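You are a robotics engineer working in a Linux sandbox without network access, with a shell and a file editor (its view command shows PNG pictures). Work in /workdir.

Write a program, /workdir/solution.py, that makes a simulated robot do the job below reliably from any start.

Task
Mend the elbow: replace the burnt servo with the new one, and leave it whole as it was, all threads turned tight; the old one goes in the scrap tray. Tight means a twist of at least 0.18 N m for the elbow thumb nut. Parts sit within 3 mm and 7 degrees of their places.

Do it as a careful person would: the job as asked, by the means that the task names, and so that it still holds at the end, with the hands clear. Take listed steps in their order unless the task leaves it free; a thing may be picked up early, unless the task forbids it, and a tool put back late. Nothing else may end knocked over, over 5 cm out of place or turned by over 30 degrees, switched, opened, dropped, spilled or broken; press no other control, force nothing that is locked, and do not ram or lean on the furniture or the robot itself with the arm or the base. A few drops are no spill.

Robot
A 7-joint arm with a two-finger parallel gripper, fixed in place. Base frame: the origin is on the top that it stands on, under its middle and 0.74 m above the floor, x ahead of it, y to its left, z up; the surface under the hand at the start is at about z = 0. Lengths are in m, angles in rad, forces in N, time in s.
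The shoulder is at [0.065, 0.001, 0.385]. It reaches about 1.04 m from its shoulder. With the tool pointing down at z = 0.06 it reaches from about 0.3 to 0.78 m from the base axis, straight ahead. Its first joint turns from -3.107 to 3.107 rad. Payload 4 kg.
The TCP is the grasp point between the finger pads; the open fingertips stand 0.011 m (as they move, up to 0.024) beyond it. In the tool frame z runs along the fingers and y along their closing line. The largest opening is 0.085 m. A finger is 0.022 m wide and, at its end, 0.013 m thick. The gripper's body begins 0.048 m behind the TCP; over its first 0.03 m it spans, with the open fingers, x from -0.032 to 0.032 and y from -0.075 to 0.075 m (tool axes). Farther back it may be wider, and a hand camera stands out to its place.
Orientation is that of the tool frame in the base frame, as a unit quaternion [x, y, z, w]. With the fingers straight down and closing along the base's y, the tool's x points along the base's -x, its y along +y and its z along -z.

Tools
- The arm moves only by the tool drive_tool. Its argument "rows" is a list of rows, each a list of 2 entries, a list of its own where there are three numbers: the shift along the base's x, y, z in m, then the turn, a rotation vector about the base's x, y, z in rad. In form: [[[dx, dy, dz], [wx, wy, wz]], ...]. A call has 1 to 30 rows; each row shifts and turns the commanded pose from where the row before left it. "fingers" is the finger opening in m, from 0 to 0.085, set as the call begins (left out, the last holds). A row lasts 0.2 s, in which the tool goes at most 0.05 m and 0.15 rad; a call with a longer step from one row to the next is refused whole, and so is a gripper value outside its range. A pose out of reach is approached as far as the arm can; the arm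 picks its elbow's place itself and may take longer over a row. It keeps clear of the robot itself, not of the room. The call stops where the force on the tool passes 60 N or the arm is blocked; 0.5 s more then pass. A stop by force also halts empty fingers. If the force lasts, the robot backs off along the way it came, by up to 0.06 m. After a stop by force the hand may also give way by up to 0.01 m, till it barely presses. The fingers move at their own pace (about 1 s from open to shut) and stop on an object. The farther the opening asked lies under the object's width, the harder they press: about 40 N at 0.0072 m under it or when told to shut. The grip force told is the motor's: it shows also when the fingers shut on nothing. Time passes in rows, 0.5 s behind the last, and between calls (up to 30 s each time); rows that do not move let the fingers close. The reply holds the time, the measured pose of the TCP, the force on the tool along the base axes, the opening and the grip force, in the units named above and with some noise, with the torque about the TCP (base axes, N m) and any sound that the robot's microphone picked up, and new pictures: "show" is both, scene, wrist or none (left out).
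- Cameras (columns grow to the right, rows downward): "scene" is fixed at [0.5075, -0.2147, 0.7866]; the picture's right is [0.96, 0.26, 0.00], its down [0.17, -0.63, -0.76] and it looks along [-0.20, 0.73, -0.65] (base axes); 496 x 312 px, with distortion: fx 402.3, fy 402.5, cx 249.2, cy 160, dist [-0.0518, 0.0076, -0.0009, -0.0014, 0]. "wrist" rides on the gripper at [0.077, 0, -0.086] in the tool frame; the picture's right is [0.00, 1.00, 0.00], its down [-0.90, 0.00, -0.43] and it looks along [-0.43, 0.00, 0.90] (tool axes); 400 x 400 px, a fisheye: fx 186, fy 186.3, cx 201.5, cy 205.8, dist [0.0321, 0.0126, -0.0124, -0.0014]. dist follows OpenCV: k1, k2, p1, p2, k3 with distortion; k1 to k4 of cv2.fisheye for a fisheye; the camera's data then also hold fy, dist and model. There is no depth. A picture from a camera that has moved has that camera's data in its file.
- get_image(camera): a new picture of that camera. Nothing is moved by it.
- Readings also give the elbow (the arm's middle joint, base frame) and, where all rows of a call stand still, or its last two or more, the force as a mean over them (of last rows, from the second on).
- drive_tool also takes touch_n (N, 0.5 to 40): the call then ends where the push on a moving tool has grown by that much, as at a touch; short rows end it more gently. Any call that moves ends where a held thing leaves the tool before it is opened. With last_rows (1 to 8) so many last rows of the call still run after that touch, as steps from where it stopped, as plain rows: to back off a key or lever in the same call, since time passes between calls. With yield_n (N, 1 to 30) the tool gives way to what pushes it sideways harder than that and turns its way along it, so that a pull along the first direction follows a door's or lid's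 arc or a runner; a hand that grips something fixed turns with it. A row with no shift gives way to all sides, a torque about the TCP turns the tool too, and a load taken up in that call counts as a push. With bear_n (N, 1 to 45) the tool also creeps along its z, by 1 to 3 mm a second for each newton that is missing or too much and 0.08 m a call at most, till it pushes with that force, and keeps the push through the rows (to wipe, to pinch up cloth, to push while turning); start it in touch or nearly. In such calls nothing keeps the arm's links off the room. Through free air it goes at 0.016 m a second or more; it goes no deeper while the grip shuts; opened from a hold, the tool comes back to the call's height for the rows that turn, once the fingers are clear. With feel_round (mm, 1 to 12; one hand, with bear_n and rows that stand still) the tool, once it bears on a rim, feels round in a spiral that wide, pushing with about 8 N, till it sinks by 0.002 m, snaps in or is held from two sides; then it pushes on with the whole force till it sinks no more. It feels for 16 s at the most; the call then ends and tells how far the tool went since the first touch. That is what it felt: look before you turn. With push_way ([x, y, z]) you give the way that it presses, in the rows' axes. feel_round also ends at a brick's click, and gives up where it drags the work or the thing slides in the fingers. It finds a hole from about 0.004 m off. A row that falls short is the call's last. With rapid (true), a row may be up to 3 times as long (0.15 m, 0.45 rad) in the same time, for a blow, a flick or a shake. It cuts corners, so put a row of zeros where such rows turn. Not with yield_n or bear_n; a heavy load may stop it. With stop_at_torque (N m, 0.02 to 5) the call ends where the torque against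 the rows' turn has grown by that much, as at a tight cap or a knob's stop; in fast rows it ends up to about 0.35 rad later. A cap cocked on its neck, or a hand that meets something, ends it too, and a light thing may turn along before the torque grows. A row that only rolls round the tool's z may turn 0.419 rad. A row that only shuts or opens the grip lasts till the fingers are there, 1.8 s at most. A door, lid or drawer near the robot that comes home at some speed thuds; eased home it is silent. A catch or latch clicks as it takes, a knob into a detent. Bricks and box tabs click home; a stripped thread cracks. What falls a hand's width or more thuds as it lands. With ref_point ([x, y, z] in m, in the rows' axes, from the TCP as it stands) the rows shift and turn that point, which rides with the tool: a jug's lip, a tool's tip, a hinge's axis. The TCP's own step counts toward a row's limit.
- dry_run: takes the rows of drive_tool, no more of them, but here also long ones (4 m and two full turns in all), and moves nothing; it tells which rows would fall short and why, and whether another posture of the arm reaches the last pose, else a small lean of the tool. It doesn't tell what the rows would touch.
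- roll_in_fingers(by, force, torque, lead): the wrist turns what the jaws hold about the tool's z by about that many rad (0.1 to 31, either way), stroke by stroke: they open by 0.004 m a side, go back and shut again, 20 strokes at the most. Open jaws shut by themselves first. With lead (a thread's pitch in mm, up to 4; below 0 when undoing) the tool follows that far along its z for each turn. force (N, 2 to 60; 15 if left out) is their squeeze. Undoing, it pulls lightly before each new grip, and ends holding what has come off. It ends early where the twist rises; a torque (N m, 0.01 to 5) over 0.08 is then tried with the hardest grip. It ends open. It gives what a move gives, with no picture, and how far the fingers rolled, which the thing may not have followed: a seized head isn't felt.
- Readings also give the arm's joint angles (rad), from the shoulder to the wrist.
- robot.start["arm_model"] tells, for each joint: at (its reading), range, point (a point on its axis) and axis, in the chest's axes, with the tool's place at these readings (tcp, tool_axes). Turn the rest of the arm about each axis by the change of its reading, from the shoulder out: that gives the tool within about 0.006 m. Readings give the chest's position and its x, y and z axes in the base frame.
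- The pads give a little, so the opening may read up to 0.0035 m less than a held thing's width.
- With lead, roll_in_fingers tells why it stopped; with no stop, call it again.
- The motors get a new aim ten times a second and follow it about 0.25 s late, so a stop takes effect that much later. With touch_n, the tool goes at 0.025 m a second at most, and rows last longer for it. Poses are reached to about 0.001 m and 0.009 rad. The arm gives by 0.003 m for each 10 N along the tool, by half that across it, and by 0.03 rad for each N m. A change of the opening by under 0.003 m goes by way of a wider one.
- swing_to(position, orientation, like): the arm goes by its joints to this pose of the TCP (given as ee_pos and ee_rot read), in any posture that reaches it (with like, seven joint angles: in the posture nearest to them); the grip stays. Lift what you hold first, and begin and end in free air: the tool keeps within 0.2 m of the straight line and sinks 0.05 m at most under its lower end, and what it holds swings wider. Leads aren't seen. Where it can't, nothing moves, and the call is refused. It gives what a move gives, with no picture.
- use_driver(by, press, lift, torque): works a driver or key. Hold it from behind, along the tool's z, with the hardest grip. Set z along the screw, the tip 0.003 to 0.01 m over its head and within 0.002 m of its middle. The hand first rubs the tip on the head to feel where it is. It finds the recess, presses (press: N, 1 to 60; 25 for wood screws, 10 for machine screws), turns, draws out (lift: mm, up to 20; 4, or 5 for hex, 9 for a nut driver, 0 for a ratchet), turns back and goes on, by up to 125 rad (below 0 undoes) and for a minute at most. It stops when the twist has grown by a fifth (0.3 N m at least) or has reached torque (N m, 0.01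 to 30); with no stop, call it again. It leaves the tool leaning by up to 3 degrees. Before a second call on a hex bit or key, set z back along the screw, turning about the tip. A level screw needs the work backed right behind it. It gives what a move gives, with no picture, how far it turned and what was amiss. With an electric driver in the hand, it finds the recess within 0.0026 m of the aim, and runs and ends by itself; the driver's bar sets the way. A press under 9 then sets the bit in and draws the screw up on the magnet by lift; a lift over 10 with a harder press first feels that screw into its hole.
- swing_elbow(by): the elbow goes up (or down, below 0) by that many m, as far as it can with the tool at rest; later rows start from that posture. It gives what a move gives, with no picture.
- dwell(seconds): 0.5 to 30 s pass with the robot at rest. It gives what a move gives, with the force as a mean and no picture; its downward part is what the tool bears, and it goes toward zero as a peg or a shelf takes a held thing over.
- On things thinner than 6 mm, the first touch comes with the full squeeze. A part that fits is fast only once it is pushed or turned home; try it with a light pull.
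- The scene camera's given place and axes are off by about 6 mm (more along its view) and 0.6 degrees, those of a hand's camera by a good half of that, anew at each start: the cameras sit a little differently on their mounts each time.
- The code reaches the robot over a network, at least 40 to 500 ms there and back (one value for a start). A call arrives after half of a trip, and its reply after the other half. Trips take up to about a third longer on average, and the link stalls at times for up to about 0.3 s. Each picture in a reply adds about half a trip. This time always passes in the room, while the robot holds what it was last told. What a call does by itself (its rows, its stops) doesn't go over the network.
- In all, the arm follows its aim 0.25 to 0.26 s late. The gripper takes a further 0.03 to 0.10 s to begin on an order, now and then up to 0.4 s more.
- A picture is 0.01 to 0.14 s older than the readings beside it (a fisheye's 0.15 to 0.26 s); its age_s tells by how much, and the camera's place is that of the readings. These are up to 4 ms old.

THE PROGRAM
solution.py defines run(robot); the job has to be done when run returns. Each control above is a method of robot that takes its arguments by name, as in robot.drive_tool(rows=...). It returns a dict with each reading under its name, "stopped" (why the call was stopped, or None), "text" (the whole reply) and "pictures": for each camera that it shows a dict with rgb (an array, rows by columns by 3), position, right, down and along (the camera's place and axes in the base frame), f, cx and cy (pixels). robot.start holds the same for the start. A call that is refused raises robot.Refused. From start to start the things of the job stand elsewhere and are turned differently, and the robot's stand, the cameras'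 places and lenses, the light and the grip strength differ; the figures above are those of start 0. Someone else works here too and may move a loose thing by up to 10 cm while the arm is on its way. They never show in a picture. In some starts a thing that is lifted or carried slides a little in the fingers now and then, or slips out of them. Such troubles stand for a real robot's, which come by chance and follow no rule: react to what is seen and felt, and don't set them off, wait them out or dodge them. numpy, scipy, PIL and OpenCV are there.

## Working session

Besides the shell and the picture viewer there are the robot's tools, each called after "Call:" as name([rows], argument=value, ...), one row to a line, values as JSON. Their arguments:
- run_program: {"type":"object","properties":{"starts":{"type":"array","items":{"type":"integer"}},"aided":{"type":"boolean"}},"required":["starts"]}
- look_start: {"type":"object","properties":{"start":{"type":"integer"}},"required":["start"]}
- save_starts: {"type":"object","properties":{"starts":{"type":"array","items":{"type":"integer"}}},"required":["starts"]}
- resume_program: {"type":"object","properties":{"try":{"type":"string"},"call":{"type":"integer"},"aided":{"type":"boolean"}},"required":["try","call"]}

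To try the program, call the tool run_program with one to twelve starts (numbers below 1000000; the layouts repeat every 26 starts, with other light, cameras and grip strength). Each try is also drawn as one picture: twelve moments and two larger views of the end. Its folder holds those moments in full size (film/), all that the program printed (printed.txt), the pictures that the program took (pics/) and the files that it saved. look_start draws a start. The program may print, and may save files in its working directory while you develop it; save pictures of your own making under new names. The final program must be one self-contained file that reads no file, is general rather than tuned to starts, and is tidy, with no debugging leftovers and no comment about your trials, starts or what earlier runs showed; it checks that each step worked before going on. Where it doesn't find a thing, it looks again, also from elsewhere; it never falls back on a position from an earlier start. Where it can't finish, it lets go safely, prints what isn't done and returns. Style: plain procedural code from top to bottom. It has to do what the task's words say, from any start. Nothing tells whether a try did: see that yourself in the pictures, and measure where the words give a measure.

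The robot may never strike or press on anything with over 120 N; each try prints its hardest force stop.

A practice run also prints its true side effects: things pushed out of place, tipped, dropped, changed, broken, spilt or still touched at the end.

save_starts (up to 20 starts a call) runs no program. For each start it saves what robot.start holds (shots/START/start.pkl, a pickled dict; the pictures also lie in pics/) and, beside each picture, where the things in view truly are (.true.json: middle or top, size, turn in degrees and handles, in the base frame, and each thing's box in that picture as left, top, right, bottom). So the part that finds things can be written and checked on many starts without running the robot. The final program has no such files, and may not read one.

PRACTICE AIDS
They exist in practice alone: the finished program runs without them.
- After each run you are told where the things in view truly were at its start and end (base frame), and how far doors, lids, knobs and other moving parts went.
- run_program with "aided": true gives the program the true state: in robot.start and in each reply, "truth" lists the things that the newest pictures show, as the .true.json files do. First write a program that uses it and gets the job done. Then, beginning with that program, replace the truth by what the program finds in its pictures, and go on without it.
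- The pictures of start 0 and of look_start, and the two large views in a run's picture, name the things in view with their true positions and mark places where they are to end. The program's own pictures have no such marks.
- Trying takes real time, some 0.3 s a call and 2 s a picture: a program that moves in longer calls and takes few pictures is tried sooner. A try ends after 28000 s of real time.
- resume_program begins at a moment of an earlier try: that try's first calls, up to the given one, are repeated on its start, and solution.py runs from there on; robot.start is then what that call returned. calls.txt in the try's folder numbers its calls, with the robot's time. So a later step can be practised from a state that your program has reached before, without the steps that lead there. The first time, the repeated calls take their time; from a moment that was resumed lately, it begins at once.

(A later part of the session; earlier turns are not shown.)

```bash
cd /workdir; ls; wc -l dev/p*.py; cat dev/p3_move.py
```

```text
dev
pics
runs
shots
solution.py
start0
  237 dev/p1_model.py
  277 dev/p2_see.py
  289 dev/p3_move.py
  355 dev/p4_find.py
  522 dev/p5_job.py
   12 dev/photos.py
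    9 dev/pic.py
 1701 total


# ---------------------------------------------------------------- the bench

CELL = 0.0025
MAP_CORNER, MAP_SIZE = np.array([-0.65, -0.45]), (520, 360)
MAP_POINTS = at_height(MAP_CORNER + CELL * grid(*map(np.arange, MAP_SIZE)), 0)
OFF_THE_WALL = MAP_POINTS[:, 1].reshape(MAP_SIZE) < 0.3


def cells_of(job, points):
    """The cells of the bench's map, which lies in the jig's frame, under some points, and the points' heights."""
    local = apply(inverse(job.jig), points)
    index = np.clip(np.round((local[..., :2] - MAP_CORNER) / CELL).astype(int), 0, np.array(MAP_SIZE) - 1)
    return index[..., 0], index[..., 1], local[..., 2]


def footprint(job, points):
    rows, columns, _ = cells_of(job, points)
    hull = cv2.convexHull(np.c_[columns, rows].astype(np.int32))
    return cv2.fillConvexPoly(np.zeros(MAP_SIZE, np.uint8), hull, 1) > 0


def depth_inside(mask):
    return CELL * cv2.distanceTransform(mask.astype(np.uint8), cv2.DIST_L2, 5)


def things(job, but=None):
    """The shapes and poses of all known things that stand on the bench."""
    known = [(JIG, job.jig), (TRAY_WALLS, job.tray)]
    known += [(part.shape, part.pose) for part in job.parts if part is not but and part is not job.held]
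    return [(shape, pose) for shape, pose in known if pose is not None]


def largest_patch(mask, thinnest):
    patches, _ = ndimage.label(ndimage.binary_opening(mask, iterations=thinnest))
    return patches == 1 + np.argmax(np.bincount(patches.ravel(), minlength=2)[1:])


def map_bench(job, views):
    """Map where the bench top is, and where something unknown stands on it."""
    wood, other = np.zeros(MAP_SIZE, bool), np.zeros(MAP_SIZE, bool)
    for view in views:
        open_view = np.ones_like(view.clear)
        for shape, pose in things(job):
            for piece in shape:
                paint(open_view, view, apply(pose, rims_of(piece)), 0)
        pixels = project(view, apply(job.jig, MAP_POINTS)).reshape(*MAP_SIZE, 2)
        seen = sample(view.clear * cv2.erode(open_view, np.ones((7, 7))), pixels) > 0.99
        is_wood = sample(largest_patch(view.clear * view.colours["wood"] > 0.5, 2).astype(np.float32), pixels) > 0.5
        wood |= seen & is_wood
        other |= seen & ~is_wood
    wood = largest_patch(wood, 3)
    top = footprint(job, apply(job.jig, MAP_POINTS[wood.ravel()]))
    unknown = ndimage.binary_opening(top & other & ~wood, iterations=2)
    unknown = ndimage.binary_fill_holes(ndimage.binary_closing(unknown, iterations=8))
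    job.margin = depth_inside(top & OFF_THE_WALL)
    job.unknown = np.where(unknown, np.minimum(0.1 + 0.025 * np.ceil(depth_inside(unknown) / 0.0125), 0.3), 0)


def height_map(job, known):
    heights = job.unknown.copy()
    for shape, pose in known:
        for piece in [piece for piece in shape if piece.z1 > piece.z0]:
            rims = apply(pose, rims_of(piece))
            under = footprint(job, rims)
            heights[under] = np.maximum(heights[under], round(cells_of(job, rims)[2].max(), 3))
    return heights


def sinking(job, heights, poses, points):
    """For each pose, how far it has to rise till none of its points is under the heights of a map."""
    rows, columns, z = cells_of(job, apply_each(poses, points))
    return np.max(heights[rows, columns] - z, 1)


def room_among(job, known):
    """For each height that occurs, a map of the level distance to whatever stands higher; below 0 inside it."""
    heights = height_map(job, known)
    levels = np.unique(heights)
    gaps = [depth_inside(heights <= level) - depth_inside(heights > level) for level in levels]
    return levels, np.minimum(np.array(gaps) - CELL / 2, 0.1)


def clearance(job, room, poses, points):
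    """For each pose, the least level gap between the points that ride on it and the room's things."""
    levels, gaps = room
    rows, columns, heights = cells_of(job, apply_each(np.reshape(poses, (-1, 4, 4)), points))
    return gaps[np.maximum(np.searchsorted(levels, heights, "right") - 1, 0), rows, columns].min(1)


# ---------------------------------------------------------------- moving

FIRST_AXIS = np.array([0.06, 0.0, 0.0])
SHOULDER = np.array([0.065, 0.0, 0.385])
UPPER_ARM, LOWER_ARM, HAND_LENGTH = 0.421, 0.314, 0.31
ARM_LENGTH = 0.728
MOST_TWIST = 2.8
TRUST_IN_READING = 0.4
PAD = 0.015
LOOKOUT = 0.35
STILL = [[0, 0, 0], [0, 0, 0]]


def pointing_down(x=0.0, y=0.0, z=0.0, yaw=0.0, pitch=0.0):
    return frame(x, y, z, yaw, turn=(0, PI + pitch, 0))


def bearing(pose):
    return np.arctan2(pose[..., 1, 3], pose[..., 0, 3] - FIRST_AXIS[0])


def radius(pose):
    return np.hypot(pose[..., 1, 3], pose[..., 0, 3] - FIRST_AXIS[0])


def heading(tool):
    """The yaw that the tool has once its lean is taken out."""
    return np.arctan2(-tool[..., 0, 1] - tool[..., 1, 0], tool[..., 1, 1] - tool[..., 0, 0])


def plumb(tool):
    return pointing_down(*tool[:3, 3], heading(tool))


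def twist(tool):
    """About what the last joint reads at this pose; at 0 the hand's camera is on the far side."""
    return wrap(heading(tool) - bearing(tool) + PI)


def hand_over(pose, z, turned=0.0, farthest=0.68):
    """A pose of the hand at a height over a thing, or as near to that as the arm comes with ease."""
    way, out = bearing(pose), np.clip(radius(pose), 0.33, farthest)
    return pointing_down(FIRST_AXIS[0] + out * np.cos(way), out * np.sin(way), z, way - PI + turned)


def within_reach(tool, pivot=(0, 0, PAD)):
    """The pose, leant outward about the pivot as far as the arm's length demands."""
    about = frame(*apply(tool, pivot), yaw=bearing(tool))
    for lean in np.arange(0, 0.8, 0.004):
        leant = about @ frame(turn=(0, -lean, 0)) @ inverse(about) @ tool
        if np.linalg.norm(apply(leant, [0, 0, -HAND_LENGTH]) - SHOULDER) < ARM_LENGTH:
            break
    return leant


def leans(tools):
    return tools[..., 2, 2] > -0.94


def at_ease(job, tools):
    """Which poses the arm takes with its elbow on top, its wrist over known ground, and no joint near an end."""
    wrists = tools @ frame(z=-HAND_LENGTH)
    length = np.linalg.norm(wrists[:, :3, 3] - SHOULDER, axis=1, keepdims=True)
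    line = (wrists[:, :3, 3] - SHOULDER) / length
    side = np.cross(UP, line) / np.linalg.norm(line[:, :2], axis=1, keepdims=True)
    dip = np.arccos(np.clip((LOWER_ARM ** 2 + length ** 2 - UPPER_ARM ** 2) / (2 * LOWER_ARM * length), -1, 1))
    lower_arm = np.cos(dip) * line + np.sin(dip) * np.cross(side, line)
    x, y, z = np.einsum("ni,nij->jn", lower_arm, tools[:, :3, :3])
    bent = (np.sum(np.cross(lower_arm, tools[:, :3, 2]) * side, 1) > 0.15) & (abs(np.arctan2(y, x)) < 2.6)
    in_line = abs(np.sum(tools[:, :3, 2] * side, 1)) < 0.06
    known = (job.margin[cells_of(job, wrists[:, :3, 3])[:2]] > 0.06) | (radius(wrists) < radius(tools) + 0.03)
    in_reach = (radius(wrists) > 0.26) & (length[:, 0] < ARM_LENGTH - 0.02) & (z > -0.3) & (abs(twist(tools)) < 2.6)
    return (bent | in_line) & known & in_reach


def path(start, goal, joint, step):
    """Poses from start to goal, round the robot's base and turning the way that the last joint allows."""
    swing = wrap(bearing(goal) - bearing(start))
    spin = twist(goal) - joint - wrap(twist(start) - joint)
    spin = wrap(spin) if abs(wrap(spin)) < 0.3 else spin
    lean0, lean1 = (turn_between(plumb(pose), pose) for pose in (start, goal))
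    length = distance(start, goal) * (1.6 if abs(swing) > 1 else 1)
    count = int(max(length / step, (abs(spin + swing) + np.linalg.norm(lean1 - lean0)) / 0.13)) + 1
    poses = []
    for share in np.linspace(0, 1, count + 1):
        pose = frame(turn=lean0 + share * (lean1 - lean0)) @ pointing_down(yaw=heading(start) + share * (spin + swing))
        pose[:3, 3] = start[:3, 3] + share * (goal[:3, 3] - start[:3, 3])
        if abs(swing) > 1:
            way, out = bearing(start) + share * swing, radius(start) + share * (radius(goal) - radius(start))
            pose[:2, 3] = FIRST_AXIS[0] + out * np.cos(way), out * np.sin(way)
        poses.append(pose)
    return poses


def rows_along(poses):
    return [[(b[:3, 3] - a[:3, 3]).tolist(), turn_between(a, b).tolist()] for a, b in zip(poses, poses[1:])]


def last_joint(job):
    return job.reply["joint angles"][6]


def take_reply(job, reply):
    """Note a reply after which the arm's aim is wherever the tool stands."""
    job.reply, job.aim = reply, tool_pose(reply)


def move(job, goal, step=0.045, **options):
    """Drive the tool to the goal; False if it was stopped or fell short."""
    goal = within_reach(goal, job.grip[:3, 3] if job.held else (0, 0, PAD))
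    rows = rows_along(path(job.aim, goal, last_joint(job), step))
    for first in range(0, len(rows), 30):
        take_reply(job, job.robot.drive_tool(rows=rows[first:first + 30], **options))
        if job.reply["stopped"]:
            return False
    if distance(job.aim, goal) > 0.008 or angle(job.aim, goal) > 0.05:
        return False
    job.aim = frame(*TRUST_IN_READING * (job.aim[:3, 3] - goal[:3, 3])) @ goal
    return True


def route(job, goal):
    """The corners of the lowest way to over the goal that passes over all things. The hand leans only on the spot."""
    points = points_on(hand_shape(job.reply["gripper_width"]) + WRIST)
    if job.held:
        points = np.vstack([points, apply(job.grip, points_on(job.held.shape))])
    heights = cv2.dilate(height_map(job, things(job)), cv2.getStructuringElement(cv2.MORPH_ELLIPSE, (11, 11)))
    stops, corners = [job.aim, *[plumb(pose) for pose in (job.aim, goal) if leans(pose)], goal], []
    for start, end in zip(stops, stops[1:]):
        z = max(min(start[2, 3], LOOKOUT), end[2, 3])
        for _ in range(2):
            way = path(*[within_reach(at_level(pose, z)) for pose in (start, end)], last_joint(job), 0.015)
            z += max(sinking(job, heights, np.array(way), points).max() + 0.018, 0)
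        corners += [at_level(pose, max(min(z, LOOKOUT), end[2, 3])) for pose in (start, end)]
    return corners


def can_reach(job, tool):
    """Whether the arm can come over this pose and go down to it."""
    poses = [job.aim]
    for corner in route(job, raised(tool, 0.06)):
        poses += path(poses[-1], within_reach(corner), last_joint(job), 1)[:0:-4][::-1]
    return "would fall short" not in job.robot.dry_run(rows=rows_along([*poses, tool]))["text"]


def set_fingers(job, opening):
    job.reply = job.robot.drive_tool(rows=[STILL], fingers=opening)


def holds(job):
    return abs(job.reply["gripper_width"] - job.width + 0.001) < 0.004


def at_level(pose, z):
    return raised(pose, z - pose[2, 3])


def rise(job, z):
    """Go straight up to a height, unless the tool is there already."""
    return job.aim[2, 3] > z - 0.001 or move(job, at_level(job.aim, z))


def lift_out(job):
    """Draw the held part gently off what it stands on. False if it is left behind."""
    lifted = move(job, raised(job.aim, job.held.lead + 0.004), step=0.003, touch_n=15)
    if holds(job) and not lifted:
        raise RuntimeError(f"the {job.held.name} doesn't come free")
    return lifted


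def lift_elbow(job):
    """Bring the arm's elbow back on top; it drifts sideways while the hand turns."""
    plane = frame(*FIRST_AXIS, yaw=bearing(job.aim @ frame(z=-HAND_LENGTH)))
    if abs(apply(inverse(plane), job.reply["elbow"])[1]) > 0.1:
        take_reply(job, job.robot.swing_elbow(by=0.3))


def travel(job, goal):
    """Go up, across and down to the goal, feeling for anything in the way over the last stretch."""
    first, *corners = route(job, goal)
    if job.held and first[2, 3] > job.aim[2, 3] + 0.01 and not lift_out(job):
        return False
    if not rise(job, first[2, 3]):
        return False
    for corner in corners:
        if not move(job, corner):
            return False
        if corner is not corners[-1] or not job.held:
            lift_elbow(job)
    over = corners[-1][2, 3] - goal[2, 3]
    if over > 0.055 and not move(job, raised(goal, 0.04)):
        return False
    return over < 0.001 or move(job, goal, step=0.02, touch_n=4)


def look(job):
    job.reply = job.robot.drive_tool(rows=[STILL], show="wrist")
    return view_of(job.reply, "wrist", job.mount, holding=job.held is not None)
```

```bash
cd /workdir; cat dev/p4_find.py
```

```text
# ---------------------------------------------------------------- finding things

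def seat_of(job, part):
    return job.jig @ frame(*part.seat)


def on_seat(job, part, height):
    """Whether the part is in line with its seat and at most so far over it."""
    if part.pose is None:
        return False
    x, y, z = (inverse(seat_of(job, part)) @ part.pose)[:3, 3]
    turned = 0 if part.screwed else angle(seat_of(job, part), part.pose)
    return np.hypot(x, y) < 0.0025 and -0.005 < z < height and turned < 0.06


def has_fallen(part):
    return part.pose is not None and tilt(part.pose) > 0.1


def middle_of(part):
    return apply(part.pose, part.middle)


def on_bench(job, part):
    return part.pose is not None and not has_fallen(part) and cells_of(job, part.pose[:3, 3])[2] < 0.005


def colour_inside(views, shape, pose):
    """How much of the shape's own colour shows just inside the rim of its top."""
    body = shape[0]
    points = apply(pose, at_height(body.outline - 0.003 * body.normals, body.z1 - 0.002))
    pixels = [(view, project(view, points)) for view in views]
    return (sum(sample(view.clear * view.colours[body.colour], at).sum() for view, at in pixels)
            / max(sum(sample(view.clear, at).sum() for view, at in pixels), 0.3 * len(points)))


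def measure(job, part, views, pose):
    """The part's exact pose near the given one, and the share of its edges that the pictures bear out."""
    others, colour = things(job, but=part), part.shape[0].colour
    if tilt(pose) > 0.1:
        leeway = [0.003, 0.003, 0.001, 0.03, 0.03, 0.08]
        pose, share, _ = fit(views, part.in_full, pose, leeway, frame(*apply(pose, part.middle)), others)
        return pose, share * (agreement(views, part.shape, pose[None], -0.001)[0] > 0.28)
    engaged = distance(pose, seat_of(job, part)) < 0.012
    leeway = [0.0005, 0.0005, 0.003, 0.01, 0.01, 0.04] if engaged else [0.003, 0.003, 0, 0, 0, 0.08]
    pose, share, _ = fit(views, part.shape, pose, leeway, others=others)
    if len(part.alike) > 1:
        turned = [pose @ frame(yaw=yaw) for yaw in part.alike]
        tint = [sum(sample(view.colours[colour], project(view, apply(each, part.marks))).mean() for view in views)
                for each in turned]
        if np.min(tint) < tint[np.argmin(np.abs(part.alike))] - 0.2 * len(views):
            pose, share, _ = fit(views, part.shape, turned[np.argmin(tint)], leeway, others=others)
    if part.shape is HORN:
        pose = by_pins(views[-1], pose)
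    return pose, share * (colour_inside(views, part.shape, pose) > 0.4)


def confirm(job, part, views, pose=None, least=0.43):
    """Whether the pictures show the part about at its last pose, or at the given one; if so, note it exactly."""
    pose, share = measure(job, part, views, part.pose if pose is None else pose)
    if share > least:
        part.pose = pose
    return share > least


def places_for(job, part, views, highest):
    """Where the part may lie: in plain sight on the bench or on a thing up to some height, where its colour shows."""
    heights = height_map(job, things(job, but=part))
    if part.pose is None:
        heights[(job.unknown > 0) & (job.unknown < 0.16)] = 0
    usable = (np.indices(MAP_SIZE) % 2 == 0).all(0) & (job.margin > 0) & (heights < highest)
    places = apply(job.jig, (MAP_POINTS + heights.reshape(-1, 1) * UP)[usable.ravel()])
    places = places[np.linalg.norm(places - FIRST_AXIS, axis=1) > 0.2]
    for other in job.parts:
        both_dark = {part.shape[0].colour, other.shape[0].colour} <= {"dark", "scorched"}
        if both_dark and other is not part and other.pose is not None:
            places = places[np.linalg.norm(places - middle_of(other), axis=1) > 0.5 * other.size[0] + 0.008]
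    places = places[showing(views, part.shape[0].colour, places + part.middle[2] * UP)]
    tops, in_sight = places[:, None] + part.shape[0].z1 * UP, np.zeros(len(places), bool)
    for view in views:
        rays = tops + np.linspace(0, 1, 80)[:, None] * (camera_pose(view)[:3, 3] - tops)
        rows, columns, z = cells_of(job, rays)
        in_sight |= np.all(z > heights[rows, columns], 1)
    return places[in_sight]


def search(job, part, views):
    """Whether the pictures show the part standing upright somewhere; if so, note the likeliest pose."""
    places, finds = places_for(job, part, views, 0.03), []
    turns = [0] if part.round else np.arange(0, 2 * PI, PI / 15)
    was = 0 if part.pose is None else yaw_of(part.pose)
    for _ in range(4):
        pose, score = best_match(views, part.shape, spread(places, yaws(was + np.array(turns))))
        if score < 0.5:
            break
        places = places[np.linalg.norm(places - pose[:3, 3], axis=1) > 0.015]
        if part.shape is BRIDGE and abs(wrap(yaw_of(pose) - was)) > PI / 2:
            pose = pose @ frame(yaw=PI)
        pose, share = measure(job, part, views, pose)
        score = np.mean([agreement([view], part.shape, pose[None]) for view in views])
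        if share > 0.55:
            finds.append((share + score - (0 if part.pose is None else distance(pose, part.pose)), pose))
    if finds:
        part.pose = max(finds, key=lambda find: find[0])[1]
    return bool(finds)


def lookouts(job, near):
    """Poses of the hand from which to search: over the given pose first, then along the whole bench."""
    close = hand_over(near, 0.22)
    room = clearance(job, room_among(job, things(job)), raised(close, -0.03), points_on(hand_shape(0.085)))[0]
    yield close if room > 0.02 else hand_over(near, LOOKOUT)
    for pose in (near, job.jig, job.jig @ frame(-0.25, -0.05), job.jig @ frame(0.3, -0.05)):
        for turned in (0, PI / 2, -PI / 2):
            yield hand_over(pose, LOOKOUT, turned, farthest=0.6)


def centred(part):
    return shifted(part.shape, *-part.middle)


def postures(part, count):
    """Poses of the part's middle as it lies on any of its sides, turned to some count of directions."""
    sides = [frame(z=part.size[2] / 2)]
    sides += [frame(z=part.size[1 - k] / 2, turn=PI / 2 * np.eye(3)[k]) for k in (0, 1) if part.size[1 - k] < 0.06]
    return np.concatenate([yaws(np.arange(count) * PI / count) @ side for side in sides])


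def glimpse(job, part, view, ruled_out, within):
    """The pose of the part's middle that best explains a picture, whichever way up it lies, or None."""
    places = places_for(job, part, [view], 0.098)
    if part.pose is not None:
        places = places[np.linalg.norm(places[:, :2] - middle_of(part)[:2], axis=1) < within]
    for place in ruled_out:
        places = places[np.linalg.norm(places[:, :2] - place[:2], axis=1) > 0.025]
    pose, score = best_match([view], centred(part), spread(places, postures(part, 6 if part.size.max() < 0.06 else 18)))
    return pose if score > 0.45 else None


def look_round(job, part):
    """Pictures of the place where a part is thought to be, from three sides and as close as there is room for."""
    heights, views = cv2.dilate(height_map(job, things(job)), np.ones((13, 13))), []
    place, over, hand = middle_of(part), max(0.11, part.size.max()), points_on(hand_shape(0.085) + hand_shape(0))
    for turned in np.sign(last_joint(job) + 1e-6) * np.array([2.1, 0, -2.1]):
        tool = within_reach(hand_over(frame(*place), place[2] + over, turned, 1) @ frame(0.04), (-0.04, 0, over))
        tool = raised(tool, max(sinking(job, heights, tool[None], hand)[0] + 0.025, 0))
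        if travel(job, tool):
            views.append(look(job))
    return views


def climb(job, part, views, middles, heights=None):
    """Better poses of the part's middle by ever smaller shifts and turns; given a map of heights, lying flat on it."""
    random, shape, count = np.random.default_rng(0), centred(part), len(middles)
    for step in np.geomspace(0.012, 0.001, 14):
        shifts, turns = random.normal(0, step, (2, count, 70, 3)) * random.random((2, count, 70, 1))
        turns *= max(2 / part.size.max(), 30) * (np.ones(3) if heights is None else UP)
        trials = np.repeat(middles, 70, 0)
        trials[:, :3, :3] = Rotation.from_rotvec(turns.reshape(-1, 3)).as_matrix() @ trials[:, :3, :3]
        trials[:, :3, 3] += shifts.reshape(-1, 3)
        trials[::70] = middles
        if heights is not None:
            trials[:, 2, 3] += sinking(job, heights, trials, points_on(shape))
        scores = agreement(views, shape, trials, -0.001).reshape(count, 70)
        middles = trials[70 * np.arange(count) + np.argmax(scores, 1)]
    return middles[np.argsort(-scores.max(1))]


def aslant(part, views, guess):
    """The two likeliest poses of the part's middle near a guess, if it may be propped up on something."""
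    steps, slopes = np.linspace(-0.03, 0.03, 7), np.linspace(-0.9, 0.9, 13)
    turns = [frame(yaw=yaw_of(guess), turn=slope * axis) for slope in slopes for axis in np.eye(3)[:2]]
    poses = spread(guess[:3, 3] + grid(steps, steps, np.arange(-0.01, 0.07, 0.01)), np.array(turns))
    return poses[np.argsort(-scores_of(views, centred(part), poses))[:2]]


def marks_seen(views, part, pose):
    """Above 0 if metal shows where the part's pins would be seen at this pose, below 0 if none does."""
    points, total = apply(pose, part.marks - 0.002 * UP), 0
    for view in views if len(points) else []:
        pixels = project(view, points)
        seen = sample(view.clear, pixels) * ~hidden(points, camera_pose(view)[:3, 3], [(part.shape[:1], pose)])
        total += np.mean(seen * (sample(cv2.dilate(view.colours[part.metal], np.ones((2, 2))), pixels) - 0.3))
    return total / len(views)


def overlap(points, known):
    """How deep some points lie in the bench or in one of the known things."""
    deepest = 0
    for shape, pose in known:
        local = apply(inverse(pose), points)
        for piece in shape:
            depths = [depth_in(piece, local), piece.z1 - local[:, 2], local[:, 2] - piece.z0]
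            deepest = max(deepest, np.min(depths, 0).max())
    return deepest


def likelihood(job, part, views, pose):
    """The part's exact pose near the given one, whichever way up, and how much speaks for it: about 1 to 2 if true."""
    others, body = things(job, but=part), points_on(part.shape)
    leeway = [0.003, 0.003, 0.002, 0.05, 0.05, 0.1]
    pose, share, _ = fit(views, part.in_full, pose, leeway, frame(*apply(pose, part.middle)), others)
    afloat = -sinking(job, height_map(job, others), pose[None], body)[0]
    sunk = max(-cells_of(job, apply(pose, body))[2].min(), overlap(apply(pose, body), others))
    score = 1.4 * share + 0.6 * agreement(views, part.shape, pose[None], -0.001)[0] + marks_seen(views, part, pose)
    score -= min(40 * max(afloat, 0), 0.3) + 100 * max(sunk - 0.0015, 0)
    return pose, score + 0.1 * (abs(pose[2, :3]).max() > 0.995) - 0.02 * tilt(pose)


def is_blue(views, part, pose):
    points = apply(pose, at_height(part.shape[0].outline, part.middle[2] / 2))
    return max(sample(view.colours["blue"], project(view, points)).mean() for view in views) > 0.1


def is_taken(job, part, place):
    """Whether another part of the same kind is known to be at that place."""
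    twins = [other for other in job.parts if other is not part and other.shape is part.shape]
    return any(other.pose is not None and np.linalg.norm(middle_of(other) - place) < 0.013 for other in twins)


def pose_from(job, part, views, guess):
    """The part's pose, whichever way up it lies, from pictures taken round a guess; None if it isn't there."""
    heights = cv2.erode(height_map(job, things(job, but=part)) * (job.unknown == 0), np.ones((3, 3)))
    seeds = frame(*guess[:2, 3], guess[2, 3] - part.size.min() / 2, yaw_of(guess)) @ postures(part, 4)
    flat = [climb(job, part, views, side, heights)[0] for side in np.split(seeds, len(seeds) // 4)]
    free = climb(job, part, views, np.concatenate([seeds, aslant(part, views, guess)]))
    results = []
    for middle, flip in product([*flat, *free[:3]], PI * np.eye(4, 3)):
        turned = [middle @ frame(turn=flip) @ frame(*-part.middle) @ frame(yaw=yaw) for yaw in part.alike]
        results.append(likelihood(job, part, views, max(turned, key=lambda pose: marks_seen(views, part, pose))))
    for pose, _ in sorted(results, key=lambda result: -result[1])[:4]:
        results += [likelihood(job, part, views, frame(*0.005 * way) @ pose) for way in NORMALS[::4]]
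    pose, score = max(results, key=lambda result: result[1])
    colour = np.mean([agreement([view], part.shape, pose[None], -0.001) for view in views])
    other_servo = part.metal == "brass" and is_blue(views, part, pose) != (part.shape is SERVO)
    if score + colour < 1.68 or other_servo or is_taken(job, part, apply(pose, part.middle)):
        return None
    if tilt(pose) > 0.1:
        return pose
    level = frame(*pose[:3, 3], yaw_of(pose))
    sunk = sinking(job, heights, level[None], points_on(part.shape))[0]
    return measure(job, part, views, raised(level, sunk if abs(sunk) < 0.003 else 0))[0]


def find(job, part):
    """Find a part that is not where it was thought to be, and see how it lies."""
    was, ruled_out = part.pose, []
    for tool in lookouts(job, job.jig if was is None else was):
        if not travel(job, tool):
            continue
        view = look(job)
        fell_back = was is not None and distance(was, seat_of(job, part)) < 0.06
        if fell_back and confirm(job, part, [view], seat_of(job, part), 0.6):
            return
        for within in (0.15, 2):
            guess = glimpse(job, part, view, ruled_out, within)
            if guess is None:
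                continue
            part.pose = guess @ frame(*-part.middle)
            views = look_round(job, part)
            part.pose = pose_from(job, part, views, guess) if views else None
            if part.pose is not None:
                return
            part.pose = was
            ruled_out.append(guess[:3, 3])
    part.pose = None
    raise RuntimeError(f"the {part.name} is nowhere to be seen")


def relocate(job, part):
    """See where a part stands that the hand has just left."""
    views = [look(job)]
    if has_fallen(part) or not (confirm(job, part, views) or search(job, part, views)):
        find(job, part)


def sight_tray(job, views):
    """Whether the pictures show the tray; if so, note its pose."""
    places = apply(job.jig, grid(np.arange(-0.7, 0.7, 0.008), np.arange(-0.5, 0.5, 0.008), [0]))
    places = places[showing(views, "red", places + 0.02 * UP)]
    pose, score = best_match(views, TRAY, spread(places, yaws(np.arange(0, PI, PI / 15))), slack=0.005)
    if score > 0.45:
        guesses = [pose] if job.tray is None else [pose, job.tray]
        fits = [fit(views, TRAY, guess, [0.004, 0.004, 0, 0, 0, 0.06]) for guess in guesses]
        job.tray = max(fits, key=lambda result: result[1])[0]
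    return score > 0.45


def find_tray(job):
    for tool in lookouts(job, job.jig if job.tray is None else job.tray):
        if travel(job, tool) and sight_tray(job, [look(job)]):
            return
    raise RuntimeError("the scrap tray is nowhere to be seen")


def sight_elbow(views, whole):
    """The jig's rough pose and how sure it is, from the orange forearm and what lies around it."""
    places = grid(np.arange(-0.9, 1, 0.008), np.arange(-0.95, 0.95, 0.008), [0])
    places = places[showing(views, "orange", places + 0.08 * UP)]
    pose, score = best_match(views, shifted(whole, -0.065, 0, 0), spread(places, yaws(np.arange(0, 2 * PI, PI / 18))))
    return (None, 0) if pose is None else (pose @ frame(-0.065), score)


def calibrate(job, views, whole):
    """Fit the jig's pose and the error of the hand camera's mount to pictures taken at several yaws."""
    leeway = [0.005, 0.005, 0.0007, 0.002, 0.002, 0.03, 0.004, 0.004, 0.006, 0.008, 0.008, 0.008]
    job.jig, share, job.mount = fit(views, whole, job.jig, leeway, radii=(5, 4, 3, 2, 1.5, 1.5))
    for view in views:
        view.mount = job.mount
    return share > 0.6


def views_from(job, tools):
    return [look(job) for tool in tools if move(job, tool)]


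def find_elbow(job, whole):
    """Find the elbow with the fixed camera or by looking around, and return pictures of it from above."""
    if not rise(job, LOOKOUT + 0.01):
        raise RuntimeError("the hand can't rise")
    first = bearing(job.aim)
    for swing in (0, 0, 0.6, -0.6, 1.2, -1.2, 1.8, -1.8):
        job.reply = job.robot.drive_tool(rows=[STILL], show="both")
        sights = [sight_elbow([view_of(job.reply, camera, job.mount)], whole) for camera in ("scene", "wrist")]
        for pose, score in sorted(sights, key=lambda sight: -sight[1]):
            if score > 0.2:
                turns = np.sign(last_joint(job) + 1e-6) * np.array([PI / 2, 0, -PI / 2])
                views = views_from(job, [hand_over(pose, LOOKOUT, turned, farthest=0.62) for turned in turns])
                job.jig, score = sight_elbow(views, whole)
                if len(views) > 1 and score > 0.25 and calibrate(job, views, whole):
                    return views, turns[::-1]
        move(job, hand_over(frame(*FIRST_AXIS, yaw=first + swing) @ frame(0.45), LOOKOUT + 0.01))
    raise RuntimeError("the elbow is nowhere to be seen")


def survey(job):
    """Find the elbow, the tray and the new servo, and map the bench."""
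    *fitted, new_servo = job.parts
    whole = JIG + [piece for part in fitted for piece in shifted(part.shape, *part.seat)]
    set_fingers(job, 0.085)
    high, turns = find_elbow(job, whole)
    tools = [hand_over(job.jig, z, turned, farthest=0.7) for z, turned in zip((0.17, 0.2, 0.16), turns)]
    close = views_from(job, tools)
    if not calibrate(job, high + close, whole):
        raise RuntimeError("the elbow doesn't look as the leaflet shows it")
    for part in fitted:
        part.pose, part.placed = seat_of(job, part), True
    map_bench(job, high + close)
    if not sight_tray(job, high):
        find_tray(job)
    if not search(job, new_servo, high):
        find(job, new_servo)
    map_bench(job, high + close)
```

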